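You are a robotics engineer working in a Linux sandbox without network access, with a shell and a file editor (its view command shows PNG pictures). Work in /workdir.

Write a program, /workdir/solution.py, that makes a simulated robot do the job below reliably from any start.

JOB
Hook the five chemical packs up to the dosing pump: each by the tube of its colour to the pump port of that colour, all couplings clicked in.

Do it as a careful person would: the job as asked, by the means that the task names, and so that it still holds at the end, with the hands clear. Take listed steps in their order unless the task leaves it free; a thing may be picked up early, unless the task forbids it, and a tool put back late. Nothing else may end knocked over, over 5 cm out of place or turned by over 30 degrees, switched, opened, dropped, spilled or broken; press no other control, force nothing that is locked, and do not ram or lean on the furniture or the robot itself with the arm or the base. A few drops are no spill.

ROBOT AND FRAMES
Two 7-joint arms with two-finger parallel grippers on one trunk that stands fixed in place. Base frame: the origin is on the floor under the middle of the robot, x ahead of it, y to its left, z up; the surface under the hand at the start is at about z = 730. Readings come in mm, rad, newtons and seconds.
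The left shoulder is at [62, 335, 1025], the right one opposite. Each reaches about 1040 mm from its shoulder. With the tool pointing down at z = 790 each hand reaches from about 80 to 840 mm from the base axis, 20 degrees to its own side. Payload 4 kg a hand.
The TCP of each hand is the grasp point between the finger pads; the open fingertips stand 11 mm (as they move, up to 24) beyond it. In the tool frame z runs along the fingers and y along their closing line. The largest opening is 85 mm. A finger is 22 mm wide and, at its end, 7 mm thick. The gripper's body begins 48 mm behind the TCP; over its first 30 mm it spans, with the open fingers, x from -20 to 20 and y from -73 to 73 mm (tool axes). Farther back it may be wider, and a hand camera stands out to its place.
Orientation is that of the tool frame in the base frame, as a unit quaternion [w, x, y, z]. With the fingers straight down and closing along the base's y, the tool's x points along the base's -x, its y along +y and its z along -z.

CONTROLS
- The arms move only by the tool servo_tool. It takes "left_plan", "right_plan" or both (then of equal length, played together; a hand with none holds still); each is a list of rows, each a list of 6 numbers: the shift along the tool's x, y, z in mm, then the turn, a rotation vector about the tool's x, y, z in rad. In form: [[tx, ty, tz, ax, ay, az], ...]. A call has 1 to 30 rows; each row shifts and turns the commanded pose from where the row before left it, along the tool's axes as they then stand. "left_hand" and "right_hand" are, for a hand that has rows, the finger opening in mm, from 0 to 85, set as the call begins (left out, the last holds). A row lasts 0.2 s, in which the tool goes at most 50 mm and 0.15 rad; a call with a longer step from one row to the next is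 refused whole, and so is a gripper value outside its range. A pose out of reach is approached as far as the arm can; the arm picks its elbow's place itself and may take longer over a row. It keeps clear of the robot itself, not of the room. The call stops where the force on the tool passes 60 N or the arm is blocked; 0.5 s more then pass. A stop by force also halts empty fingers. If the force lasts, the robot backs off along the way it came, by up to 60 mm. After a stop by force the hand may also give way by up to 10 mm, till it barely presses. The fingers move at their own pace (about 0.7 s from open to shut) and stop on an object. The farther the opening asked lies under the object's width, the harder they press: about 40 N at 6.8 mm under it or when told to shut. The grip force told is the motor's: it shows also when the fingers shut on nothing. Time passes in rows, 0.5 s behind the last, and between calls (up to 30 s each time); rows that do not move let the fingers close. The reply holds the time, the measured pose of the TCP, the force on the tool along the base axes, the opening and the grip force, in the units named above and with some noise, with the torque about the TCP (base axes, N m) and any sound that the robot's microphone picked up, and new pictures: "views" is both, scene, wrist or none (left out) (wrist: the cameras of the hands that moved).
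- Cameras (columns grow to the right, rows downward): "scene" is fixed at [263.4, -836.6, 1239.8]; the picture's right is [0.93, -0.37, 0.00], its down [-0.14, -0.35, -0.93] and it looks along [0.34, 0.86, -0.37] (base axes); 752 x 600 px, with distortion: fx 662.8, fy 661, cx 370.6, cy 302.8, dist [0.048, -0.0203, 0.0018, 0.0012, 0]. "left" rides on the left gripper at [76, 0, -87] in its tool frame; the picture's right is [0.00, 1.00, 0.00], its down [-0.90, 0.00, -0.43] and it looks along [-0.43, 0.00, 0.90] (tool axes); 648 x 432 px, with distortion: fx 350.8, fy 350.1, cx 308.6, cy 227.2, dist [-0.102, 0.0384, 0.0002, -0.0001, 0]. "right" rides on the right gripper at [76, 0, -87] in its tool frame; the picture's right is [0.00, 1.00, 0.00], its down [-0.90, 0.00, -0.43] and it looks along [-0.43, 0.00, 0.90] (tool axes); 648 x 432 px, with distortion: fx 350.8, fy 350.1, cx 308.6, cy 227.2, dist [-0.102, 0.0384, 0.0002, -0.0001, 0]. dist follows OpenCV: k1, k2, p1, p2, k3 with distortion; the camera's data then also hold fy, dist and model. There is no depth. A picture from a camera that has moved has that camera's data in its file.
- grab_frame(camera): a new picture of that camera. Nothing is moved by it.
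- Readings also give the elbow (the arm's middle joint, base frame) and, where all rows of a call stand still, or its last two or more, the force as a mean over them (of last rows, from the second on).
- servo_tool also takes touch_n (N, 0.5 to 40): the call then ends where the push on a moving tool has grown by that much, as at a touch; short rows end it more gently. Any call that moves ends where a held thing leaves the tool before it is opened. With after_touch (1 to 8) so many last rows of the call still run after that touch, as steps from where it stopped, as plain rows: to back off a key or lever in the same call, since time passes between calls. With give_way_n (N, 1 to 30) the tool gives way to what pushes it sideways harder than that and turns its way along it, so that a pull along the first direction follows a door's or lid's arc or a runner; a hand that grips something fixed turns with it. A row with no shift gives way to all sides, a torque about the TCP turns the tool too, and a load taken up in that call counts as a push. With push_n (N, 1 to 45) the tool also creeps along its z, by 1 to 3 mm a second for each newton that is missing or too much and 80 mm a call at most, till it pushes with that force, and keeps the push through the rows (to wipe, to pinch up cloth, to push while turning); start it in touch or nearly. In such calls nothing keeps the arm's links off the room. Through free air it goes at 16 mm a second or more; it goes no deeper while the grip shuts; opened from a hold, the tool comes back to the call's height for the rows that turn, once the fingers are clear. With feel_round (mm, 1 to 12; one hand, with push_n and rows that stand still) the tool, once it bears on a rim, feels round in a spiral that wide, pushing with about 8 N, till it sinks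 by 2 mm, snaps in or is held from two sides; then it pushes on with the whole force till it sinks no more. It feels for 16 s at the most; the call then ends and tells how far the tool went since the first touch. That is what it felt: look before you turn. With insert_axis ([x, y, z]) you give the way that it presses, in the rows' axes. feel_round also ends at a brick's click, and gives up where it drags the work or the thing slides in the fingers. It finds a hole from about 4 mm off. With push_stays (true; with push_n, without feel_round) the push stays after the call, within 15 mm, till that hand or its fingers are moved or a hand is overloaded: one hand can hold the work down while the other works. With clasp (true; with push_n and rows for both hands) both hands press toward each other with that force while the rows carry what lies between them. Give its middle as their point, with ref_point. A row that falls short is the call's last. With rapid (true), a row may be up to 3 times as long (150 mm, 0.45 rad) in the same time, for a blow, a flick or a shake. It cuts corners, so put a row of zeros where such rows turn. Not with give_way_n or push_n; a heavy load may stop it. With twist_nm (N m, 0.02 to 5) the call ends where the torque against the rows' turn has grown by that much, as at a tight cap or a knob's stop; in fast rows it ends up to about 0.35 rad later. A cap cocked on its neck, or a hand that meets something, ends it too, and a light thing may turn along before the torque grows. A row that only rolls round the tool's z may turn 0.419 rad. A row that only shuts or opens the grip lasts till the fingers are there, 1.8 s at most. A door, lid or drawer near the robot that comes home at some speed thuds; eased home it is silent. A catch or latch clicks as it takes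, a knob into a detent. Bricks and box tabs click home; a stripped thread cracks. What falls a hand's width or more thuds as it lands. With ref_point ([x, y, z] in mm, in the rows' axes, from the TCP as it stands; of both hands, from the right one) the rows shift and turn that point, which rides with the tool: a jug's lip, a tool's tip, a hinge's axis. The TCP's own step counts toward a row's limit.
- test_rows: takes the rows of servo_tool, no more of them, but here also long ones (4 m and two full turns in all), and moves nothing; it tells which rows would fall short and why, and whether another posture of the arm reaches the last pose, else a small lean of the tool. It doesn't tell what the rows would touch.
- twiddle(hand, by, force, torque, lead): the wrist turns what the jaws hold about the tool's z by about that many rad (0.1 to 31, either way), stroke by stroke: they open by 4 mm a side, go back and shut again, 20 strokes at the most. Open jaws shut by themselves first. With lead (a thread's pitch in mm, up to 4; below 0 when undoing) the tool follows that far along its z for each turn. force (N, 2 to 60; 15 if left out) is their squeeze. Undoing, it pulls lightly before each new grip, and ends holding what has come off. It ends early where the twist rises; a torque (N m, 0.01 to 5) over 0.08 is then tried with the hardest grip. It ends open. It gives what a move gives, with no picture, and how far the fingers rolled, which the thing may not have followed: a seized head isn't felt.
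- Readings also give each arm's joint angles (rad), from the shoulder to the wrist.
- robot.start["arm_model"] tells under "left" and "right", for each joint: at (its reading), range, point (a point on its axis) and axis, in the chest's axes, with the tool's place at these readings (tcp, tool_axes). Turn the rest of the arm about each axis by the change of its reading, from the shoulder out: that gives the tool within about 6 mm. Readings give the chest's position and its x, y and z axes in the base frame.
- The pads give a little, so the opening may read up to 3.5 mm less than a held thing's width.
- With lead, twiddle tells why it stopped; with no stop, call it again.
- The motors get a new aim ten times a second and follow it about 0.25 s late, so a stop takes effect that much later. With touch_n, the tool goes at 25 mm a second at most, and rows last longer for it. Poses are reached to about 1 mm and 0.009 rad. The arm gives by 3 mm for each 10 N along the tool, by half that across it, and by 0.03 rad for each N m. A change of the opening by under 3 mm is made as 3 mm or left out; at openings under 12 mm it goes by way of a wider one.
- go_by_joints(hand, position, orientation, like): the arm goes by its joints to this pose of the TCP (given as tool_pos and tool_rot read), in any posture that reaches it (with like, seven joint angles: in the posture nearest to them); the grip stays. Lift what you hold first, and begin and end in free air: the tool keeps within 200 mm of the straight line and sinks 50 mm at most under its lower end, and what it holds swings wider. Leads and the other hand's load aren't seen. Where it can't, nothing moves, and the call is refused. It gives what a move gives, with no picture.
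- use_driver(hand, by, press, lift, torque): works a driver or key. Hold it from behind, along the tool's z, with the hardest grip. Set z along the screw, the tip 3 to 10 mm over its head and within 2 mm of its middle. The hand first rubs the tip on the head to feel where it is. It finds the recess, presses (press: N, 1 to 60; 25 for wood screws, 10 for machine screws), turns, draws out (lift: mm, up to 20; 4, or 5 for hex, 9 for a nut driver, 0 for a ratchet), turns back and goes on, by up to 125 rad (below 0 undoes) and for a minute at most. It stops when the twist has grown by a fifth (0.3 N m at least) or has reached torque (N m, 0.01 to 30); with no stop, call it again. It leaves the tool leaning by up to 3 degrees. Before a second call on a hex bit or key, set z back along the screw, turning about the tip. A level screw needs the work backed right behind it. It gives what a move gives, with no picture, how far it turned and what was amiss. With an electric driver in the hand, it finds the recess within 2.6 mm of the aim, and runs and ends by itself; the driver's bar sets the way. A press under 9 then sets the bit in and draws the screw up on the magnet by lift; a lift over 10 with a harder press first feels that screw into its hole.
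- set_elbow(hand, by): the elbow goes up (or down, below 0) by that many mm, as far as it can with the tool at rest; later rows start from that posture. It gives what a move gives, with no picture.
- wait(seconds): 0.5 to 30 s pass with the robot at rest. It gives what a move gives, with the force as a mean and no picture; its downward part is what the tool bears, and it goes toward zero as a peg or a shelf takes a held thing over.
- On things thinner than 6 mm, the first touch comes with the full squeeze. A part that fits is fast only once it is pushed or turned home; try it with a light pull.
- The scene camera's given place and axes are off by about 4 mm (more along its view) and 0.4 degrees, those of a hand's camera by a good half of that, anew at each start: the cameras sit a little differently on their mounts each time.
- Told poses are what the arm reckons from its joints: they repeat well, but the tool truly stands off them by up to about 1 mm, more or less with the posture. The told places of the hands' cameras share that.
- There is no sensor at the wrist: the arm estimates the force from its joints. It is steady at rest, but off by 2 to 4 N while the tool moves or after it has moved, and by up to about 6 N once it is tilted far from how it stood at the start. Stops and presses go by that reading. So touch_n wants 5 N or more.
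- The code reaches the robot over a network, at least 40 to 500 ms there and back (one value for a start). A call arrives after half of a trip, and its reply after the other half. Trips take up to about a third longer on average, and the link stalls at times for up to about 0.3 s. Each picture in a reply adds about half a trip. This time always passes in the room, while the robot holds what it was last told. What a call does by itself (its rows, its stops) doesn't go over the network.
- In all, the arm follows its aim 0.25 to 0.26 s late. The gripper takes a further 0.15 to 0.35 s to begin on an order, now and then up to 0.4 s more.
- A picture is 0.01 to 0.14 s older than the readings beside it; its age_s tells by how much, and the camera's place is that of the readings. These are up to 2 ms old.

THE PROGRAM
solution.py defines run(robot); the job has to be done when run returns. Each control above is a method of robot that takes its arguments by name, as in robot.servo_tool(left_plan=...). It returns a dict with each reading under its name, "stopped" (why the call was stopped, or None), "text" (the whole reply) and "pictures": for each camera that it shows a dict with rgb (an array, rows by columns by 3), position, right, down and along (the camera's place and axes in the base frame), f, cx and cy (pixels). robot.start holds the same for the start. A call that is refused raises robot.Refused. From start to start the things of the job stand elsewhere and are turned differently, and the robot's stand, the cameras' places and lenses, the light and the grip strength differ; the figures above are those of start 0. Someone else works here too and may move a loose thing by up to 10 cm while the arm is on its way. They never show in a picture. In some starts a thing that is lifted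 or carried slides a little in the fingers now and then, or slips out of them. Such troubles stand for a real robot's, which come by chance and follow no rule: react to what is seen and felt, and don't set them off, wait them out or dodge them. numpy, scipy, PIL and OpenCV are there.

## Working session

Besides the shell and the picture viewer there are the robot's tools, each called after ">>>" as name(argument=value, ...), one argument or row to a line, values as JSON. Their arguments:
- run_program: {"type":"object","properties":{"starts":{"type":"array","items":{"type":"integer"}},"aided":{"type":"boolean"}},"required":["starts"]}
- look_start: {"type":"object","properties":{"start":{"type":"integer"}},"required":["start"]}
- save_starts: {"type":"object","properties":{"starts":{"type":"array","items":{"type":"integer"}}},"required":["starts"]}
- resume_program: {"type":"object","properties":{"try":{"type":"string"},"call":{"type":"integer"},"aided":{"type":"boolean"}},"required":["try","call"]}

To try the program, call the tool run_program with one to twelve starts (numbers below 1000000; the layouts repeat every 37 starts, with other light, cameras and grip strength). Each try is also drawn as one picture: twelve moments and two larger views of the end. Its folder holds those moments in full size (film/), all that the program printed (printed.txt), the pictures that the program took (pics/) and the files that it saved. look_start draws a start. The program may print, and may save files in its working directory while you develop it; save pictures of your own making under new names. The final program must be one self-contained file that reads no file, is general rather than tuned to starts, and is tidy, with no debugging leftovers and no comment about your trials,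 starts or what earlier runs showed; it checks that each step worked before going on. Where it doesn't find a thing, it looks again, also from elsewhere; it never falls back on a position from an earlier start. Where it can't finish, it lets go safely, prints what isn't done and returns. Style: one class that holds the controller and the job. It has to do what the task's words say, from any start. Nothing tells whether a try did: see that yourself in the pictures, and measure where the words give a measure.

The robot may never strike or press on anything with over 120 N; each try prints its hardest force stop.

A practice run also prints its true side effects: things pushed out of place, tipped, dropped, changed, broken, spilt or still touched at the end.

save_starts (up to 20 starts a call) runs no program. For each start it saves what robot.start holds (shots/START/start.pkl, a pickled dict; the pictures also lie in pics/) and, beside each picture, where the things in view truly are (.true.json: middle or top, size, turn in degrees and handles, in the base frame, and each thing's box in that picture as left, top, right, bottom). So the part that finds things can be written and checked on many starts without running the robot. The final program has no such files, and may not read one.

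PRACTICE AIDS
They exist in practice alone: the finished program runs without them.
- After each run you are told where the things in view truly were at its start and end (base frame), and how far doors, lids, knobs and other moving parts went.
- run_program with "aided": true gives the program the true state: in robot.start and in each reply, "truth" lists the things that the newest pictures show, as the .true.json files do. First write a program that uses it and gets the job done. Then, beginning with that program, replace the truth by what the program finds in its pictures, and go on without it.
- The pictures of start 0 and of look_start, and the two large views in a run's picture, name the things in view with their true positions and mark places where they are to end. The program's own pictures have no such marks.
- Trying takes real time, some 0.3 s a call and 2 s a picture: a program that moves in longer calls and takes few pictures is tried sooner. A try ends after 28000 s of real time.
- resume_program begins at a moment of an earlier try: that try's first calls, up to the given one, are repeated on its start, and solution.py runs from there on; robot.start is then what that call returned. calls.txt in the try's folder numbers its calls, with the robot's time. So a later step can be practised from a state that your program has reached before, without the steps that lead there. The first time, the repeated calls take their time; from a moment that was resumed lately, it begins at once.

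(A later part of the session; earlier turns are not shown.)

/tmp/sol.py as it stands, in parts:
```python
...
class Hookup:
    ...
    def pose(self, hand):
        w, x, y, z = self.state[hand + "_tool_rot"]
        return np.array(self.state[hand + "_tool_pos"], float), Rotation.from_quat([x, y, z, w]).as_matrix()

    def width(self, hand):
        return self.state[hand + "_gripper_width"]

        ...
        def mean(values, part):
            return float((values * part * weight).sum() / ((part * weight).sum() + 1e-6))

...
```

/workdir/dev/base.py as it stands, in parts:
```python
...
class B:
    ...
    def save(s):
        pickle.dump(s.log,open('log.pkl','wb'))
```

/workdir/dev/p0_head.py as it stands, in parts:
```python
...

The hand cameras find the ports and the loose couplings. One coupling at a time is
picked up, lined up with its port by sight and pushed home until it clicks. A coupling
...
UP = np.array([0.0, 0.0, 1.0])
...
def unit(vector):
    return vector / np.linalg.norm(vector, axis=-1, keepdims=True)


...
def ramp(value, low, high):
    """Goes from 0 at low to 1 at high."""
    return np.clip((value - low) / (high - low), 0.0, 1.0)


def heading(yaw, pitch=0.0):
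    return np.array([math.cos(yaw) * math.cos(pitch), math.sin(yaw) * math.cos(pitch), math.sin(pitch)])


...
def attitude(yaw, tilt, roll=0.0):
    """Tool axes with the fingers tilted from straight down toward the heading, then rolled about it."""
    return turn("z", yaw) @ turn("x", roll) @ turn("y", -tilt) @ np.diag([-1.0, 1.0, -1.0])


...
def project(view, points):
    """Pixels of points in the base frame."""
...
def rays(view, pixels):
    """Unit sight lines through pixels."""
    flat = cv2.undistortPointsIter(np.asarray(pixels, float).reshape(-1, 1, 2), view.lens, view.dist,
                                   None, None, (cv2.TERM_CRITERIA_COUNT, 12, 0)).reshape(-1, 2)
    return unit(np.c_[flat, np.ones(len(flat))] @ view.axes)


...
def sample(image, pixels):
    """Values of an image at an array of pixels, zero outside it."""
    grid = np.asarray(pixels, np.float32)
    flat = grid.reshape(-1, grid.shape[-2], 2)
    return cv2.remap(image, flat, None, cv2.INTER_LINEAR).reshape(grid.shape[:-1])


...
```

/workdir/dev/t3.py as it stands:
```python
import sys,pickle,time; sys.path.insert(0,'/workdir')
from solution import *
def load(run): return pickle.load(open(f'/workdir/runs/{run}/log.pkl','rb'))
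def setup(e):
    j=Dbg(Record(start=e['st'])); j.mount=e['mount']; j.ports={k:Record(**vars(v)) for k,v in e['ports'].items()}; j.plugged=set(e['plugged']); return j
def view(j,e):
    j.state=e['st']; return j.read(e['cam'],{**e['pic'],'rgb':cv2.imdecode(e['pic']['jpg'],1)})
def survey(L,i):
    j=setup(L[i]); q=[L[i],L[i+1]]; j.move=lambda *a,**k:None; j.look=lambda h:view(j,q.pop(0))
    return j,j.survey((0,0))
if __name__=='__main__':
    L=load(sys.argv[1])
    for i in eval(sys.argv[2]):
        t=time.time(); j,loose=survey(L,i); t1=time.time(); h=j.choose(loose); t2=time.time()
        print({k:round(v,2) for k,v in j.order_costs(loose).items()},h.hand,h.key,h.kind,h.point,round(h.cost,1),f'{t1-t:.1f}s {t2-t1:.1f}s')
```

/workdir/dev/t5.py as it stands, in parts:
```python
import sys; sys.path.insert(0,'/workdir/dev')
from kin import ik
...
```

View /workdir/v/a.png

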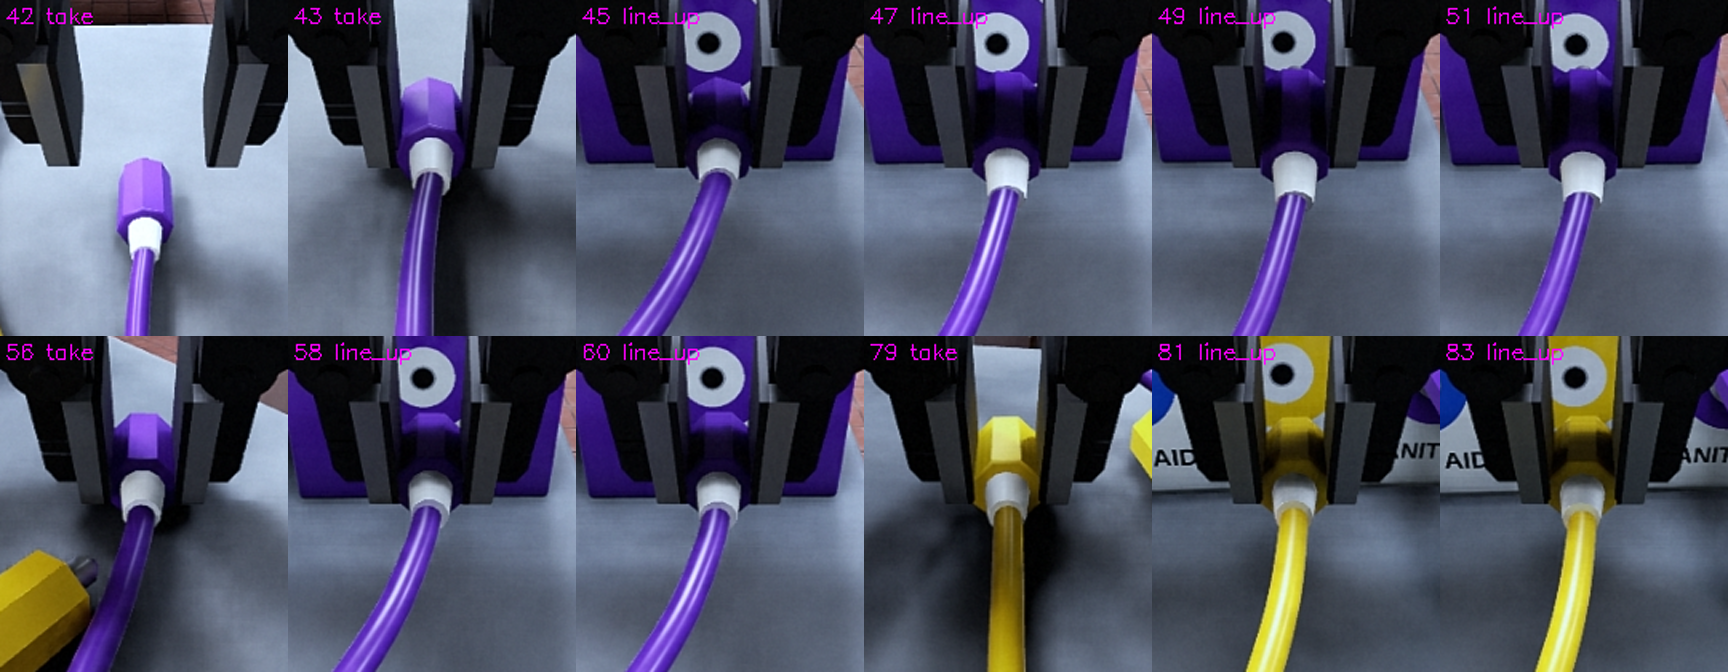

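```bash
cd /workdir; cat > dev/t6.py <<'EOF'
import sys,glob; sys.path.insert(0,'/workdir/dev')
from t3 import *
def things(e): 
    t=e['truth']; return t['things'] if isinstance(t,dict) else t
def edges(view,colour,centre,axis):
    up=np.cross(axis,unit(np.cross(UP,axis))); side=np.cross(up,axis)
    s=np.arange(-32,26,0.2)
    pts=centre+s[:,None,None]*axis+6*up+np.array([-1.2,0,1.2])[None,:,None]*side
    t=sample(view.tints[colour],project(view,pts)).mean(1); sat=sample(view.saturation,project(view,pts)).mean(1)
    i0=np.searchsorted(s,-2); f=i0
    while f<len(s)-1 and t[f]>0.5: f+=1
    b=i0
    while b>0 and t[b]>0.5: b-=1
    e=max(b-10,0)
    while e>0 and t[e]<0.5: e-=1
    return [rays(view,project(view,(centre+s[k]*axis+6*up)[None]))[0] for k in (f,b,e)],s[[f,b,e]]
rows=[]
for run in sorted(glob.glob('runs/01[57]_start*')):
    L=load(run[5:])
    for i,e in enumerate(L):
        h=e['hold']
        if not h or e['tag']!='take' or h['kind']!='tilted': continue
        j=setup(e); v=view(j,e); c=h['coupling']; p,R=j.pose(e['cam']); cen=p+R@h['centre']
        T=[t for t in things(e) if t['name']==c['colour']+' coupling']
        if not T: continue
        t=min(T,key=lambda t:np.linalg.norm(t['centre']-cen))
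        if np.linalg.norm(t['centre']-cen)>8: continue
        yaw=math.atan2(-R[1,0],-R[0,0]); ax=heading(yaw); r,s=edges(v,c['colour'],cen,ax)
        dip=[math.degrees(math.asin(-x[2])) for x in r]
        cam=v.pos-cen
        rows.append([int(run[5:8])*100+int(run[14:]),i,e['cam']=='left',j.width(e['cam']),math.degrees(c['pitch']),t['tilt']-90,(t['centre']-cen)@ax,t['centre'][2]-cen[2],cen[2],*s,*dip,cam@ax,cam[2],p[2]])
A=np.array(rows); np.save('/tmp/A.npy',A); print(len(A))
np.set_printoptions(precision=1,suppress=True,linewidth=200)
print(A[A[:,0]==1700][:,1:12])
ok=(A[:,9]<22)&(A[:,11]>-31)&(A[:,9]>4); B=A[ok]; print(ok.sum())
print('old pitch err',np.mean(B[:,4]-B[:,5]),np.std(B[:,4]-B[:,5]),'flat prior',np.mean(B[:,5]),np.std(B[:,5]))
for name,X in (('f-e',np.c_[B[:,9]-B[:,11]]),('f-b',np.c_[B[:,9]-B[:,10]]),('all',B[:,9:12]),('all+old',np.c_[B[:,9:12],B[:,4]])):
    X=np.c_[X,np.ones(len(X))]; w=np.linalg.lstsq(X,B[:,5],rcond=None)[0]; r=X@w-B[:,5]; print(name,np.round(w,2).tolist(),r.std(),np.percentile(abs(r),[50,90,100]))
EOF
python3 dev/t6.py
```

```text
147
[[ 14.    1.   14.8   2.8   0.   -0.1  -0.9 737.9  16.4 -13.8 -27. ]
 [ 29.    1.   14.8  -5.7  -8.    1.3  -2.6 746.6  11.8 -11.6 -22.8]
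 [ 36.    0.   14.8   4.3   0.   -0.1  -1.2 738.2  17.2 -13.8 -27.2]
 [ 43.    0.   16.    3.5   0.   -2.5  -0.5 738.5  16.8 -12.8 -30.6]
 [ 56.    0.   14.8   3.9   0.   -1.5  -1.1 738.1  16.2 -14.6 -29. ]
 [ 65.    0.   14.8   2.3   0.    0.3  -0.8 737.8  17.2 -13.2 -27.6]
 [ 72.    1.   14.8   2.2   0.   -1.3  -0.8 737.8  15.8 -13.  -27.6]
 [ 79.    0.   14.8   5.5   0.   -2.4  -0.5 738.5  17.2 -15.  -28.6]
 [ 88.    1.   14.8  -2.1  -3.   -1.9   0.2 737.8  15.2 -13.2 -24.6]
 [103.    0.   14.8   0.6   0.   -1.1  -0.5 737.5  -1.8  -1.8  -8.2]
 [110.    0.   15.3  -1.8  -3.    1.1  -2.  754.   14.  -14.  -26.6]]
124
old pitch err 1.6555684395091896 1.6297133353125988 flat prior -1.8629032258064515 4.151048599390968
f-e [0.85, -36.97] 2.0021185522733718 [ 0.8  2.1 15. ]
f-b [1.14, -34.21] 1.9983779704388107 [1.1 3.  9.9]
all [0.92, -0.66, -0.45, -36.46] 1.8804448268227856 [ 0.8  2.1 13.2]
all+old [0.4, -0.1, -0.2, 0.61, -14.55] 1.3730502556534236 [0.9 2.  5. ]
```

```bash
cd /workdir; python3 - <<'EOF'
import numpy as np
np.set_printoptions(precision=1,suppress=True,linewidth=200)
A=np.load('/tmp/A.npy')
low=A[:,8]<737.5+12*np.abs(np.sin(np.radians(A[:,4])))+1.0
print(low.sum(),len(A))
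B=A[low]
for b in (0,1.7):
  for name,p in (('raw',B[:,4]-b),('clip',np.minimum(0,B[:,4]-b))):
    r=p-B[:,5]; print(b,name,r.mean().round(2),r.std().round(2),np.percentile(abs(r),[50,90,97,100]))
print('true>0',B[B[:,5]>1][:,[0,1,3,4,5,6,7,8]])
print('z err',B[:,7].mean(),B[:,7].std(),'along',B[:,6].mean(),B[:,6].std())
print(B[B[:,5]<-1][:,[0,1,3,4,5,6,7,8]].T)
print('raised'); print(A[~low][:,[0,1,3,4,5,6,7,8]].T)
EOF
```

```text
141 147
0 raw 1.47 1.6 [1.6 3.5 4.3 7.2]
0 clip -0.24 1.96 [ 0.   2.2  5.  16. ]
1.7 raw -0.23 1.6 [0.8 2.2 4.4 6.9]
1.7 clip -0.85 1.97 [ 0.5  2.2  5.1 16. ]
true>0 [[1500.    14.    14.8    6.9    5.    -0.3   -0.7  738.7]
 [1501.   146.    14.7    5.7    5.    -1.2   -0.5  738.5]
 [1501.   163.    14.7    1.4    5.     0.7    1.4  737.6]
 [1503.    36.    14.8    8.4    8.     0.5   -0.   739. ]
 [1504.   135.    15.6   15.2   16.    -0.4    0.6  740.4]
 [1704.    35.    15.2    6.1    5.    -0.7    0.4  738.6]]
z err -0.2242566007881612 0.6045685324420512 along -0.6128315822336128 1.204775924733305
[[1500.  1500.  1500.  1500.  1500.  1501.  1501.  1501.  1501.  1501.  1502.  1502.  1502.  1502.  1503.  1503.  1503.  1505.  1505.  1505.  1505.  1700.  1703.  1703.  1703.  1703.  1707.  1708.
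  1709.  1709. ]
 [  56.    74.   111.   147.   169.    28.    56.    71.    76.   175.    39.    63.    70.    88.    88.   194.   223.    21.    58.    68.   129.    88.    21.    38.    71.    88.    21.    35.
    63.   102. ]
 [  14.8   16.    15.3   14.8   14.8   15.6   14.7   14.7   14.7   15.2   14.8   16.    14.8   15.3   14.8   14.8   15.2   14.8   14.8   14.8   14.8   14.8   14.8   15.2   14.8   14.8   14.8   14.8
    15.7   14.8]
 [  -9.9   -9.6    1.8   -8.9   -7.4   -4.8   -9.4  -19.6   -1.8   -3.    -3.3  -12.8   -5.6   -4.2    5.2   -7.    -8.    -1.7    1.    -4.3   -6.1   -2.1   -1.6   -5.8   -8.5  -11.4   -3.1   -3.8
   -11.7  -12.9]
 [  -9.   -11.    -2.    -9.    -8.    -4.   -11.   -22.    -4.    -4.    -6.   -15.    -8.    -4.    -2.    -8.    -8.    -3.    -3.    -5.    -6.    -3.    -2.    -6.    -5.   -11.    -3.    -5.
   -12.   -15. ]
 [  -0.7   -0.4   -2.8    0.7   -1.1   -1.5   -4.2   -1.5   -3.    -1.2   -1.4   -0.1   -1.    -0.5   -4.    -2.7    2.7   -2.    -0.1    0.     1.1   -1.9    0.8   -1.3   -0.3   -0.8   -1.    -0.8
    -0.4   -2.1]
 [  -0.4    0.7    0.3   -0.2    0.2    0.7    0.7    0.7    0.3    0.1    1.     1.1    0.5    0.8    0.6    0.2    0.1    0.3    0.4    0.8    0.4    0.2    0.3    0.5   -0.2    0.3    0.    -0.1
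     1.3    1.4]
 [ 739.4  739.3  737.7  739.2  738.8  738.3  739.3  741.3  737.7  737.9  738.   739.9  738.5  738.2  738.4  738.8  738.9  737.7  737.6  738.2  738.6  737.8  737.7  738.5  740.2  739.7  738.   738.1
   739.7  740.6]]
raised
[[1504.  1700.  1700.  1703.  1704.  1707. ]
 [ 122.    29.   110.    52.    89.    35. ]
 [  15.2   14.8   15.3   15.2   15.6   14.8]
 [  -0.8   -5.7   -1.8   -8.1  -10.3   -7.5]
 [  -7.    -8.    -3.   -12.   -13.    -9. ]
 [  -0.5    1.3    1.1   -0.9   -0.3    0.6]
 [  -1.1   -2.6   -2.    -0.6   -1.    -1.3]
 [ 756.1  746.6  754.   743.6  745.   748.3]]
```

```bash
cd /workdir; cat > dev/t7.py <<'EOF'
import sys,glob; sys.path.insert(0,'/workdir/dev')
from t3 import *
def things(e): 
    t=e['truth']; return t['things'] if isinstance(t,dict) else t
def profile(j,view,h):
    p,R=view.tcp,view.tool; M=R@attitude(0,h['lean']).T
    pts=p+R@h['centre']+np.array([(s,y,6.0) for s in np.arange(-36,0,0.25) for y in (-1.2,0,1.2)])@M.T
    px=project(view,pts)
    return ramp(sample(view.saturation,px),0.5,0.3).reshape(-1,3).mean(1)
def boot(w):
    s=np.arange(-36,0,0.25); run=cv2.blur(w[None].astype(np.float32),(24,1))[0]; k=len(w)-1-np.argmax(run[::-1]>0.8*run.max())
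    a=k
    while a<len(w)-1 and w[a]>0.5: a+=1
    b=k
    while b>0 and w[b]>0.5: b-=1
    return s[a],s[b]
rows=[]
for run in sorted(glob.glob('runs/01[57]_start*')):
    L=load(run[5:]); ref=None
    for i,e in enumerate(L):
        h=e['hold']
        if not h or h['kind']!='tilted' or 'lean' not in h: continue
        j=setup(e); v=view(j,e); c=h['coupling']; p,R=j.pose(e['cam']); cen=p+R@h['centre']
        T=[t for t in things(e) if t['name']==c['colour']+' coupling']
        if not T: continue
        t=min(T,key=lambda t:np.linalg.norm(t['centre']-cen)); M=R@attitude(0,h['lean']).T
        tr=np.r_[((t['centre']-cen)@M)[[0,2]],t['tilt']-90-math.degrees(math.asin(M[2,0]))]
        b=np.array(boot(profile(j,v,h)))
        if e['tag']=='take': ref=(b,tr); n=0
        elif ref: n+=1; rows.append([int(run[5:8])*100+int(run[14:]),i,n,j.width(e['cam']),*ref[0],*(b-ref[0]),*(tr-ref[1])])
A=np.array(rows); np.set_printoptions(precision=1,suppress=True,linewidth=200)
big=(abs(A[:,6])>1.1)|(abs(A[:,10])>2.5)|(abs(A[:,9])>1.6)
print(len(A),A[~big][:,6:].mean(0),A[~big][:,6:].std(0)); print(A[big])
EOF
python3 dev/t7.py
```

```text
378 [0.1 0.3 0.1 0.3 0.1] [0.6 1.1 0.7 0.6 0.4]
[[1500.    15.     1.  ...   -0.2    0.8    0.1]
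 [1500.    23.     2.  ...    0.1    0.5    0.2]
 [1500.    29.     1.  ...   -0.5    0.5    0.3]
 ...
 [1709.   105.     3.  ...    0.3    0.2   -0.1]
 [1709.   106.     4.  ...   -0.     0.1    0.3]
 [1709.   123.     1.  ...    0.7    0.2    0.3]]
```

```bash
cd /workdir; sed -i 's/^big=.*/big=(abs(A[:,10])>2.5)|(abs(A[:,9])>2.0)|(abs(A[:,8])>2.5); np.save("\/tmp\/B.npy",A)/; s/^print(len(A).*/print(len(A),big.sum())/' dev/t7.py; python3 dev/t7.py; python3 - <<'EOF'
import numpy as np
np.set_printoptions(precision=1,suppress=True,linewidth=200,threshold=5000)
A=np.load('/tmp/B.npy'); big=(abs(A[:,10])>2.5)|(abs(A[:,9])>2.0)|(abs(A[:,8])>2.5)
B=A[big]; last=np.r_[np.diff(B[:,1])!=1,True]; print(B[last])
print(np.percentile(A[~big][:,6],[0,1,5,50,95,99,100]),np.percentile(A[~big][:,7],[0,1,5,50,95,99,100]))
EOF
```

```text
378 76
[[1500.   164.    17.    14.8  -13.   -26.8   -1.5   -2.2   -0.3    1.2    7.1]
 [1501.   154.     8.    14.7  -13.   -25.8   -1.2   -1.5   -0.2    0.9    2.8]
 [1501.   158.    12.    14.7  -13.   -25.8   -3.8   -4.5   -0.9    0.8    6.5]
 [1501.   167.     4.    14.7  -11.8  -31.5   -6.2   -1.8   -3.     2.3   18.7]
 [1503.    31.    10.    14.8  -13.5  -28.5  -17.2   -7.5   -9.3    3.1   43. ]
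 [1503.   107.     8.    14.8  -12.5  -25.   -15.   -11.   -11.2    1.6   20.5]
 [1503.   120.     8.    14.8  -12.8  -25.2  -14.8  -10.8   -9.8    1.5   23.3]
 [1503.   133.     8.    14.8  -13.   -25.8  -17.   -10.2  -11.4    0.4   24.2]
 [1504.    78.     1.    14.8   -0.2   -8.8    0.     5.5    1.3    2.2    0.3]
 [1504.   117.    11.    14.8  -14.2  -25.8    0.5   -2.5   -0.1    1.     6.6]
 [1504.   159.     4.    14.8  -13.8  -27.5   -0.8   -1.5   -0.8    0.8    3.9]
 [1505.    70.     2.    14.8  -12.5  -25.2   -2.2   -0.8    1.3   -0.2    2.6]
 [1700.    16.     2.    14.8  -12.2  -25.    -1.2   -0.5    0.6    0.4    2.7]
 [1700.    31.     2.    14.8  -13.8  -26.8   -1.8   -1.5    1.     0.6    4.5]
 [1700.    51.     8.    14.8  -10.8  -29.    -5.5   -3.    -0.2    2.6   15.3]
 [1700.    67.     2.    14.8  -11.8  -26.    -1.    -1.2    0.4    0.6    3.1]
 [1704.    15.     1.    14.8  -12.   -26.5    1.8    1.5    1.8    2.4   -0.1]
 [1706.    25.     4.    14.8  -13.8  -28.    -3.5   -1.5   -0.7    0.6    3.2]
 [1709.    37.     2.    14.8  -13.   -28.8   -0.5    0.    -0.2    0.2    3.3]
 [1709.    43.     1.    14.8  -12.5  -27.8   -0.5   -0.8    0.2   -0.7    2.8]]
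[-16.2 -14.   -3.    0.2   3.5  12.8  14.2] [-26.  -21.5  -3.7   0.2   5.2  19.2  20.5]
```

```bash
cd /workdir; ls dev runs | head -120; wc -l dev/p*.py; cat dev/mk.sh; cat dev/p0_head.py
```

```text
dev:
base.py
cam.py
cs.py
e1.py
e2.py
e3.py
e4.py
e5.py
e6.py
e7.py
e8.py
inhand.py
kin.py
mk.sh
mont.py
p0_head.py
p1_old.py
p1_see.py
p2_move.py
p3_job.py
p3_old.py
p9_debug.py
t1.py
t2.py
t3.py
t4.py
t5.py
t6.py
t7.py
top.py
top0.py
tr.sh
x1.py
x2.py
x_common.py

runs:
003_start3
004_start3
005_start3
006_start3
007_start3
008_start3
009_start3
010_start3
011_start3
012_start3
013_start3
014_start3
015_start0
015_start1
015_start2
015_start3
015_start4
015_start5
016_start0
017_start0
017_start1
017_start3
017_start4
017_start6
017_start7
017_start8
017_start9
  218 dev/p0_head.py
  256 dev/p1_old.py
  265 dev/p1_see.py
   78 dev/p2_move.py
  483 dev/p3_job.py
  420 dev/p3_old.py
   69 dev/p9_debug.py
 1789 total
#!/bin/bash
cd /workdir
cat dev/p0_head.py > /tmp/sol.py; echo >> /tmp/sol.py; cat dev/p1_see.py dev/p2_move.py dev/p3_job.py >> /tmp/sol.py
if [ "$1" = final ]; then cp /tmp/sol.py solution.py; else cat /tmp/sol.py dev/p9_debug.py > solution.py; fi
python3 -m py_compile solution.py && wc -l solution.py
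"""Hooks five chemical packs up to a dosing pump, each by the tube of its colour.

The hand cameras find the ports and the loose couplings. One coupling at a time is
picked up, lined up with its port by sight and pushed home until it clicks. A coupling
that is covered, hemmed in or out of reach is first laid down in a better place.
Lengths are in mm, angles in rad, forces in N, all in the base frame unless noted.
"""
import itertools
import math
from types import SimpleNamespace as Record

import cv2
import numpy as np
from scipy.optimize import least_squares
from scipy.spatial.transform import Rotation

SIDES = {"left": 1, "right": -1}
OTHER = {"left": "right", "right": "left"}
UP = np.array([0.0, 0.0, 1.0])
TABLE = 730.0

# Colour: hue, and how far it may stray, in degrees.
HUES = {"red": (0, 16), "yellow": (53, 18), "green": (135, 28), "blue": (217, 22), "purple": (271, 24)}

# The parts of a coupling as (place along the axis from the body's middle, radius) at both ends.
BODY = ((-12.0, 8.1), (12.0, 8.1))
BOOT = ((-22.5, 4.5), (-12.0, 5.7))
STUB = ((-30.0, 3.1), (-22.5, 3.1))
NOSE, BODY_WIDTH, TUBE_WIDTH = 12.0, 15.0, 6.0
LYING = TABLE + 7.5
TUBE_SPAN = 400.0

# A port is a hole in a white disc in a coloured ring, on the upright front of a box.
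PORT_HEIGHT = TABLE + 45.0
HOLE_RADIUS, DISC_RADIUS, RING_RADIUS = 3.5, 9.6, 18.0
# Box: width, depth, height, and how far its knobs stand out.
BOXES = {"pump": (300.0, 110.0, 170.0, 10.0), "pack": (88.0, 112.0, 160.0, 0.0)}

# The map of the table: its corner, cell size and cell counts along x and y.
MAP_CORNER, CELL, MAP_SHAPE = np.array([230.0, -720.0]), 1.5, (420, 960)

# The gripper, in the tool frame.
FINGER_TIP, FINGER_HALF_WIDTH, FINGER_THICKNESS = 24.0, 11.0, 8.0
HAND_BALLS = np.array([(0, -14, 12, 13), (0, 14, 12, 13), (0, -30, -25, 16), (0, 30, -25, 16), (0, -50, -62, 22),
                       (0, 50, -62, 22), (0, 0, -110, 45), (0, 0, -180, 50), (81, 0, -97, 32)], float)
TILT, TILT_RANGE = math.radians(24), np.radians([12, 32])
MOUNT_PLAY = np.array([2.5, 2.5, 2.5, 0.004, 0.004, 0.004])

# The left arm; the right one mirrors it. In its rest posture the wrist can turn far both ways.
SHOULDER, HAND_LENGTH = np.array([60.0, 335.0, 1025.0]), 309.5
WRIST_REACH, WRIST_TURN = (265.0, 700.0), math.radians(105)
REST, REST_TILT = np.array([430.0, 480.0, 1080.0]), math.radians(10)
REST_JOINTS = [-1.53, 0.52, -1.7, 1.67, -2.59, -1.38, -0.21]
CARRY_HEIGHT, OVERHEAD = TABLE + 112.0, TABLE + 165.0

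# A tube that hangs from the fingers: their height, and how far its free end is over the table,
# behind them and toward its own bend. The hand's yaw and tilt in degrees, for ever farther places.
HANG_HEIGHT, HANG_CLEAR, HANG_LAG, HANG_BOW = TABLE + 595.0, 60.0, 92.0, 15.0
HANG_ATTITUDES = ((0, 55), (15, 62), (30, 68), (45, 72))

# Views of the row of ports: mm beside the pump, yaw and tilt in degrees, distance.
ROW_VIEWS = ((200, 0, 28, 290), (160, -35, 22, 230), (260, 35, 22, 230), (200, 0, 5, 250), (150, 0, 32, 150))
CHECK_VIEWS = ((60, 0, 25, 170), (240, 0, 25, 190), (370, 15, 25, 170))
# Views of one port with a coupling in the hand: how far before, beside and above it.
PORT_VIEWS = ((50, 60, 50), (110, 0, 150), (70, -70, 60), (130, 110, 110))
# Shifts of the view of the table, for when something was not found.
SURVEY_SHIFTS = ((0, 0), (-60, 80), (20, -60), (-110, 0))
# The pushes at a port, until one clicks: how far beside and above its middle, and how hard.
PUSHES = ((0, 0, 28), (0, 2, 35), (0, -2.5, 35), (0, 4, 35))
MOST_STEPS = 22


def unit(vector):
    return vector / np.linalg.norm(vector, axis=-1, keepdims=True)


def wrap(angle):
    return (angle + np.pi) % (2 * np.pi) - np.pi


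def ramp(value, low, high):
    """Goes from 0 at low to 1 at high."""
    return np.clip((value - low) / (high - low), 0.0, 1.0)


def heading(yaw, pitch=0.0):
    return np.array([math.cos(yaw) * math.cos(pitch), math.sin(yaw) * math.cos(pitch), math.sin(pitch)])


def turn(axis, angle):
    return Rotation.from_euler(axis, angle).as_matrix()


def attitude(yaw, tilt, roll=0.0):
    """Tool axes with the fingers tilted from straight down toward the heading, then rolled about it."""
    return turn("z", yaw) @ turn("x", roll) @ turn("y", -tilt) @ np.diag([-1.0, 1.0, -1.0])


def backed(pose, distance):
    """A tool pose drawn back along the fingers."""
    return pose[0] - distance * pose[1][:, 2], pose[1]


def blend(first, last, share):
    """A pose part of the way from one to another."""
    spin = Rotation.from_matrix(first[1].T @ last[1]).as_rotvec()
    return first[0] + share * (last[0] - first[0]), first[1] @ Rotation.from_rotvec(share * spin).as_matrix()


def mounted(view, mount):
    """A view with its camera shifted and turned on the hand by a correction in the tool frame."""
    swing = view.tool @ Rotation.from_rotvec(mount[3:]).as_matrix() @ view.tool.T
    return Record(**{**vars(view), "pos": view.pos + view.tool @ mount[:3], "axes": view.axes @ swing.T})


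def project(view, points):
    """Pixels of points in the base frame."""
    local = (np.asarray(points) - view.pos) @ view.axes.T
    depth = np.maximum(local[..., 2], 1.0)
    x, y = (np.clip(local[..., i] / depth, -3.0, 3.0) for i in (0, 1))
    k1, k2, p1, p2, k3 = view.dist
    square = np.minimum(x * x + y * y, 2.0)
    gain = 1 + square * (k1 + square * (k2 + square * k3))
    u = x * gain + 2 * p1 * x * y + p2 * (square + 2 * x * x)
    v = y * gain + 2 * p2 * x * y + p1 * (square + 2 * y * y)
    return np.stack([u, v], -1) * np.diag(view.lens)[:2] + view.lens[:2, 2]


def rays(view, pixels):
    """Unit sight lines through pixels."""
    flat = cv2.undistortPointsIter(np.asarray(pixels, float).reshape(-1, 1, 2), view.lens, view.dist,
                                   None, None, (cv2.TERM_CRITERIA_COUNT, 12, 0)).reshape(-1, 2)
    return unit(np.c_[flat, np.ones(len(flat))] @ view.axes)


def at_height(view, pixels, height):
    """Where the sight lines through pixels come down to a height."""
    lines = rays(view, pixels)
    return view.pos + lines * ((height - view.pos[2]) / np.minimum(lines[:, 2:], -1e-3))


def sample(image, pixels):
    """Values of an image at an array of pixels, zero outside it."""
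    grid = np.asarray(pixels, np.float32)
    flat = grid.reshape(-1, grid.shape[-2], 2)
    return cv2.remap(image, flat, None, cv2.INTER_LINEAR).reshape(grid.shape[:-1])


def paint(image, pixels, value):
    """Fills the convex hull of some pixels."""
    cv2.fillConvexPoly(image, cv2.convexHull(np.round(pixels).astype(np.int32)), value)


def pixels_within(view, outline):
    """Rows and columns of the pixels in the convex hull of an outline."""
    mask = np.zeros(view.value.shape, np.uint8)
    paint(mask, outline, 1)
    return np.nonzero(mask)


def prism(centre, axis, ends):
    """Corners of an eight-sided part of a coupling."""
    across = unit(np.cross(UP, axis))
    angles = (np.arange(8)[:, None] + 0.5) * np.pi / 4
    ring = np.cos(angles) * across + np.sin(angles) * np.cross(axis, across)
    return np.vstack([centre + along * axis + radius * ring for along, radius in ends])


def resting(pitch):
    """The height of the middle of a coupling that touches the table."""
    return LYING + NOSE * (math.hypot(math.sin(pitch), 0.02) - 0.02)


def coverage(outline, pixels):
    """How much of each pixel lies in the convex hull of an outline, with a soft edge."""
    corners = outline[cv2.convexHull(outline.astype(np.float32), returnPoints=False)[:, 0]]
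    edges = np.roll(corners, -1, 0) - corners
    normals = np.c_[edges[:, 1], -edges[:, 0]] / (np.linalg.norm(edges, axis=1, keepdims=True) + 1e-9)
    outside = (pixels @ normals.T - (corners * normals).sum(1)).max(1)
    return 0.5 - 0.5 * np.tanh(outside / 1.2)


def cells(points):
    """Map pixels (column, row) of points on the table."""
    return ((np.asarray(points)[..., :2] - MAP_CORNER) / CELL)[..., ::-1]


def patch(alongs, acrosses):
    """A grid of (along, across) offsets."""
    return np.array(list(itertools.product(alongs, acrosses)), float)


def placed(centre, yaw, offsets):
    """Points on the table at (along, across) offsets from a centre with a heading."""
    return np.asarray(centre)[..., None, :2] + offsets @ turn("z", yaw)[:2, :2].T


class Setback(Exception):
    """A step did not work out; the job goes on from a fresh look."""


class Hookup:
    """The robot's controller and the job."""

    def __init__(self, robot):
        self.robot = robot
        self.state = robot.start
        self.mount = {hand: np.zeros(6) for hand in SIDES}
        self.ports = {}
        self.plugged = set()
        self.tried = []
        self.holding = None
        self.heard = ""
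        self.bare, self.tints = None, None
        rows, columns = np.indices(MAP_SHAPE)
        self.grid = np.dstack([MAP_CORNER[0] + rows * CELL, MAP_CORNER[1] + columns * CELL,
                               np.full(MAP_SHAPE, TABLE + 5.0)])
```

```bash
cd /workdir; cat dev/p1_see.py
```

```text
    # ------------------------------------------------------------------ pictures

    def pose(self, hand):
        w, x, y, z = self.state[hand + "_tool_rot"]
        return np.array(self.state[hand + "_tool_pos"], float), Rotation.from_quat([x, y, z, w]).as_matrix()

    def width(self, hand):
        return self.state[hand + "_gripper_width"]

    def look(self, hand):
        return self.read(hand, self.robot.grab_frame(camera=hand)["pictures"][hand])

    def read(self, hand, picture):
        """A hand camera's picture, balanced on the grey table and split into the five colours."""
        rgb = cv2.GaussianBlur(picture["rgb"].astype(np.float32), (0, 0), 0.5)
        some = rgb[::4, ::4].reshape(-1, 3)
        grey = some[(some.max(1) > 70) & (some.min(1) > 0.7 * some.max(1))]
        if len(grey):
            rgb /= np.median(grey, 0)
        hue, saturation, value = cv2.split(cv2.cvtColor(rgb, cv2.COLOR_RGB2HSV))
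        vivid = ramp(saturation, 0.15, 0.55) * ramp(saturation * value, 0.04, 0.10)
        tints = {name: vivid * ramp(np.abs((hue - middle + 180) % 360 - 180), spread + 6, spread - 4)
                 for name, (middle, spread) in HUES.items()}
        tcp, tool = self.pose(hand)
        left, _, right = np.linalg.svd(np.array([picture["right"], picture["down"], picture["along"]], float))
        view = Record(hand=hand, tcp=tcp, tool=tool, axes=left @ right, dist=np.array(picture["dist"], float),
                      pos=np.array(picture["position"], float),
                      lens=np.array([[picture["f"], 0, picture["cx"]], [0, picture["fy"], picture["cy"]], [0, 0, 1]]),
                      value=value, saturation=saturation, tints=tints, tinted=sum(tints.values()))
        view = mounted(view, self.mount[hand])
        view.clear = self.unhidden(view, self.width(hand))
        return view

    @staticmethod
    def unhidden(view, opening):
        """Mask of the pixels that the hand's own fingers leave free."""
        mask = np.ones(view.value.shape, np.float32)
        inner, tip = opening / 2, FINGER_TIP - 13.0 * (opening / 85.0) ** 2.5
        pad = ((tip, 11.5, inner, inner + 8), (tip - 14, 11.5, inner, inner + 16), (tip - 45, 11.5, inner, inner + 20))
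        links = ((tip - 38, 20.0, inner + 2, inner + 30), (-60.0, 20.0, max(inner - 4, 9.0), 80.0))
        for side, part in itertools.product((-1, 1), (pad, links)):
            corners = np.array([(x, side * y, z) for z, half, *ys in part for x in (-half, half) for y in ys])
            paint(mask, project(view, view.tcp + corners @ view.tool.T), 0)
        return mask

    # ------------------------------------------------------------------ ports

    @staticmethod
    def on_face(view, lines, pos, yaw):
        """Where sight lines meet a box's front, as (across, up) from its port."""
        normal = heading(yaw)
        spots = view.pos + lines * ((pos - view.pos) @ normal / np.maximum(lines @ normal, 1e-3))[:, None] - pos
        return spots @ heading(yaw + np.pi / 2), spots[:, 2]

    def fit_port(self, view, colour, pos, yaw):
        """Fits a port's ring to the picture. Gives the port's place and heading, and the misfit."""
        blur = 1.3 * np.linalg.norm(pos - view.pos) / view.lens[0, 0]
        outline = project(view, prism(pos, heading(yaw), ((0.0, RING_RADIUS + 5.0),)))
        rows, columns = pixels_within(view, outline)
        seen = view.tints[colour][rows, columns]
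        weight = view.clear[rows, columns] * ramp(view.tinted[rows, columns] - seen, 0.5, 0.2)
        if weight.sum() < 100:
            return pos, yaw, 1.0
        lines = rays(view, np.c_[columns, rows])

        def misses(guess):
            radius = np.hypot(*self.on_face(view, lines, pos + (guess[0], guess[1], 0), guess[2]))
            ring = (np.tanh((radius - DISC_RADIUS) / blur) - np.tanh((radius - RING_RADIUS) / blur)) / 2
            return np.r_[(ring - seen) * weight, 3.0 * (guess[2] - yaw)]

        fit = least_squares(misses, (0.0, 0.0, yaw), x_scale=(1, 1, 0.05), loss="soft_l1", f_scale=0.3, max_nfev=20)
        return pos + (fit.x[0], fit.x[1], 0), fit.x[2], np.abs(fit.fun[:-1]).sum() / weight.sum()

    def find_ports(self, view):
        """Notes and gives every open port that the picture shows: a dark spot in white in a coloured ring."""
        found = {}
        smooth = cv2.GaussianBlur(view.value, (0, 0), 0.8)
        dip = cv2.GaussianBlur(cv2.morphologyEx(smooth, cv2.MORPH_BLACKHAT, np.ones((19, 19))), (0, 0), 1.5)
        rows, columns = np.nonzero((dip == cv2.dilate(dip, np.ones((5, 5)))) & (dip > 0.12) & (view.tinted < 0.6))
        if not len(rows):
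            return found
        spots = at_height(view, np.c_[columns, rows], PORT_HEIGHT)
        spots = spots[np.linalg.norm(spots - view.pos, axis=1) < 750]
        if not len(spots):
            return found
        angles = np.arange(12) * np.pi / 6
        circle = np.c_[0 * angles, np.cos(angles), np.sin(angles)]
        ring, disc, rim = (project(view, spots[:, None] + radius * circle) for radius in (13.8, 6.0, 22.0))
        inside = sample(view.clear, ring).mean(1) > 0.95
        for colour, tint in view.tints.items():
            match = sample(tint, ring).mean(1) - sample(tint, disc).mean(1) - sample(tint, rim).mean(1)
            for spot in spots[inside & (match > 0.4)]:
                pos, yaw, misfit = self.fit_port(view, colour, spot, 0.0)
                key = self.name_port(view, colour, pos, yaw) if misfit < 0.15 else None
                if key:
                    self.note_port(key, pos, yaw, np.linalg.norm(pos - view.pos))
                    found[key] = pos
        self.plugged -= set(found)
        return found

    def name_port(self, view, colour, pos, yaw):
        """Which port a sighting is: a known one near it, else the pack's if the box has the ring's colour."""
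        for key, port in self.ports.items():
            if key[0] == colour and np.linalg.norm(pos - port.pos) < 130.0:
                return key
        border = project(view, pos + patch((-35, 35), (-15, 0, 15)) @ [heading(yaw + np.pi / 2), UP])
        shown = sample(view.clear, border) > 0.9
        if shown.sum() < 2:
            return None
        key = colour, "pack" if sample(view.tints[colour], border)[shown].mean() > 0.4 else "pump"
        return key if key not in self.ports or self.ports[key].distance > np.linalg.norm(pos - view.pos) + 100.0 else None

    def find_hole(self, view, port):
        """Corrects a port's place by its dark hole, seen from close by."""
        pos = port.pos
        for _ in range(3):
            rows, columns = pixels_within(view, project(view, prism(pos, heading(port.yaw), ((0.0, 6.5),))))
            value = view.value[rows, columns]
            if len(value) < 30 or value.min() > 0.4 * value.max():
                return False
            dark = ramp(value, 0.6 * np.percentile(value, 75), 0.3 * np.percentile(value, 75))
            pos = at_height(view, np.c_[columns, rows].T @ dark / dark.sum(), PORT_HEIGHT)[0]
        across = heading(port.yaw + np.pi / 2)
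        port.pos = port.pos + across * ((pos - port.pos) @ across)
        return True

    def note_port(self, key, pos, yaw, distance):
        """Keeps the nearest sighting of a port, or a new one if the box has moved."""
        old = self.ports.get(key)
        moved = old is not None and np.linalg.norm(pos - old.pos) > 4.0 + 0.02 * distance
        if moved and key[1] == "pump":
            for (_, kind), port in list(self.ports.items()):
                if kind == "pump" and port is not old:
                    port.pos, port.distance = port.pos + pos - old.pos, np.inf
        if old is None or moved or distance < max(1.2 * old.distance, 300.0):
            self.ports[key] = Record(pos=pos, yaw=yaw, distance=distance)

    def boxes(self):
        """The pump and the packs as (middle of the front at port height, heading, measures)."""
        found = [(port.pos, port.yaw, BOXES["pack"]) for (_, kind), port in self.ports.items() if kind == "pack"]
        row = np.array([port.pos for (_, kind), port in self.ports.items() if kind == "pump"])
        if len(row) > 1:
            found.append((row.mean(0), -math.atan(np.polyfit(row[:, 1], row[:, 0], 1)[0]), BOXES["pump"]))
        return found

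    # ------------------------------------------------------------------ couplings

    def chart(self, view):
        """Lays a picture out on the map of the table."""
        clear = view.clear.copy()
        for front, yaw, (width, depth, height, _) in self.boxes():
            foot = placed(front, yaw, patch((-3, depth), (-width / 2 - 2, width / 2 + 2)))
            paint(clear, project(view, [(*xy, z) for xy in foot for z in (TABLE, TABLE + height)]), 0)
        for key in self.plugged:
            port = self.ports[key]
            paint(clear, project(view, prism(port.pos, heading(port.yaw), ((-38.0, 10.0), (0.0, 14.0)))), 0)
        pixels = project(view, self.grid)
        seen = sample(clear, pixels)
        neutral = ramp(view.saturation, 0.3, 0.15)
        return Record(seen=seen > 0.9, steep=-unit(self.grid - view.pos)[..., 2],
                      tints={name: sample(tint, pixels) * seen for name, tint in view.tints.items()},
                      white=sample(neutral * ramp(view.value, 0.9, 1.25), pixels) * seen,
                      bare=sample(neutral * ramp(view.value, 0.3, 0.5), pixels) * seen)

    @staticmethod
    def draw_coupling(view, pixels, centre, axis):
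        """How much of each pixel is a coupling's body, its white boot and the first bit of its tube."""
        body, boot, stub = (coverage(project(view, prism(centre, axis, part)), pixels) for part in (BODY, BOOT, STUB))
        if (view.pos - centre) @ axis < BOOT[1][0]:
            return body * (1 - boot), boot * (1 - stub), stub
        return body, boot * (1 - body), stub * (1 - boot)

    def fit_coupling(self, views, colour, guess, stiffness=(1.5, 30.0)):
        """Fits a coupling's place, yaw and pitch to pictures. The stiffness holds it on the table, and level."""
        for _ in range(2):
            windows = []
            for view in views:
                outline = prism(guess[:3], heading(*guess[3:]), ((-27.0, 8.0), (-12.0, 12.5), (17.0, 12.5)))
                rows, columns = pixels_within(view, project(view, outline))
                seen = view.tints[colour][rows, columns]
                weight = view.clear[rows, columns] * ramp(view.tinted[rows, columns] - seen, 0.4, 0.15)
                if weight.sum() < 60:
                    return None
                windows.append((view, np.c_[columns, rows].astype(float), seen, weight / math.sqrt(len(seen) / 600)))

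            def misses(pose):
                errors = [[stiffness[0] * (pose[2] - resting(pose[4])), stiffness[1] * pose[4]]]
                for view, pixels, seen, weight in windows:
                    body, _, stub = self.draw_coupling(view, pixels, pose[:3], heading(*pose[3:]))
                    errors.append((np.maximum(body, stub) - seen) * weight)
                return np.concatenate(errors)

            guess = least_squares(misses, guess, x_scale=(1, 1, 1, 0.05, 0.05), loss="soft_l1", f_scale=0.3,
                                  max_nfev=12, xtol=1e-5, ftol=1e-3).x
        view, pixels, seen, weight = windows[-1]
        body, boot, stub = self.draw_coupling(view, pixels, guess[:3], heading(*guess[3:]))

        def mean(values, part):
            return float((values * part * weight).sum() / ((part * weight).sum() + 1e-6))

        ground = 1 - np.clip(body + boot + stub, 0, 1)
        value, saturation, tinted = (sample(layer, pixels) for layer in (view.value, view.saturation, view.tinted))
        core = ramp(boot, 0.7, 0.9)
        score = (mean(ramp(seen, 0.3, 0.7), ramp(body, 0.6, 0.8)) - 0.8 * mean(seen, ramp(ground, 0.8, 1.0))
                 - mean(saturation, core) + 0.25 * ramp(mean(value, core) / (mean(value, ground) + 1e-6), 1.0, 1.5)
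                 + 0.3 * ramp((tinted * stub).sum() / (stub.sum() + 1e-6), 0.0, 0.5))
        return Record(colour=colour, centre=guess[:3], yaw=wrap(guess[3]), pitch=guess[4], score=score, view=view,
                      steep=-unit(guess[:3] - view.pos)[2])

    def fit_closely(self, views, coupling):
        """Fits a coupling to two pictures, which also shows whether it lies on something."""
        closer = self.fit_coupling(views, coupling.colour, np.r_[coupling.centre, coupling.yaw, 0.0], (0.15, 2.0))
        if closer and closer.centre[2] < resting(closer.pitch) + 3.8:
            closer = self.fit_coupling(views, coupling.colour, np.r_[closer.centre, closer.yaw, closer.pitch], (15.0, 2.0))
        if not closer or closer.score < 0.7 or np.linalg.norm((closer.centre - coupling.centre)[:2]) > 15:
            raise Setback("the coupling is not where it was")
        return closer

    def find_couplings(self, view, chart, colour, near=None):
        """The loose couplings of a colour in a picture, the clearest first."""
        own = chart.tints[colour]
        filled = np.maximum(own, 0.5 * sum(chart.tints.values()))
        blobs = (cv2.blur(filled, (9, 9)) > 0.6) & (cv2.blur(own, (15, 15)) > 0.25)
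        blobs &= cv2.blur(chart.bare, (51, 51)) > 0.25
        if near is not None:
            blobs &= np.linalg.norm(self.grid[..., :2] - near[:2], axis=2) < 130
        spots = self.grid[blobs][::1 + blobs.sum() // 6000]
        if not len(spots):
            return []
        body = patch(range(-9, 10, 3), (-5, -2.5, 0, 2.5, 5))
        boot = patch((-15.5, -17.5, -19.5), (-2, 0, 2))
        stub = patch((-27, -30, -33), (-1.5, 0, 1.5))
        around = np.vstack([patch(range(-18, 13, 6), (-12.5, 12.5)), patch((19, 22), (-6, 0, 6))])
        yaws = np.arange(32) * np.pi / 16
        terms = ((filled, body, 1.0), (own, body, 0.5), (own, boot, -0.7), (chart.white, boot, 0.5),
                 (filled, stub, 0.3), (own, around, -1.0))
        match = np.array([sum(gain * sample(layer, cells(placed(spots, yaw, part))).mean(1)
                              for layer, part, gain in terms) for yaw in yaws])
        best = match.max(0)
        found = []
        for _ in range(4):
            index = best.argmax()
            if best[index] < 1.05:
                break
            best[np.linalg.norm(spots - spots[index], axis=1) < 13] = 0
            likeliest = yaws[match[:, index].argmax()]
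            for yaw in (likeliest, likeliest + np.pi):
                coupling = self.fit_coupling([view], colour, np.r_[spots[index, :2], LYING, yaw, 0.0])
                if coupling and coupling.score > 1.0:
                    found.append(coupling)
                if not coupling or not 0.8 < coupling.score < 1.3:
                    break
        return self.distinct(sorted(found, key=lambda coupling: -coupling.score))

    @staticmethod
    def distinct(couplings):
        """Drops each sighting of a coupling but the first."""
        kept = []
        for coupling in couplings:
            coupling.boot = coupling.centre - 17.0 * heading(coupling.yaw)
            if all(np.linalg.norm(coupling.centre - other.centre) > 13 and np.linalg.norm(coupling.boot - other.boot) > 9
                   for other in kept):
                kept.append(coupling)
        return kept
```

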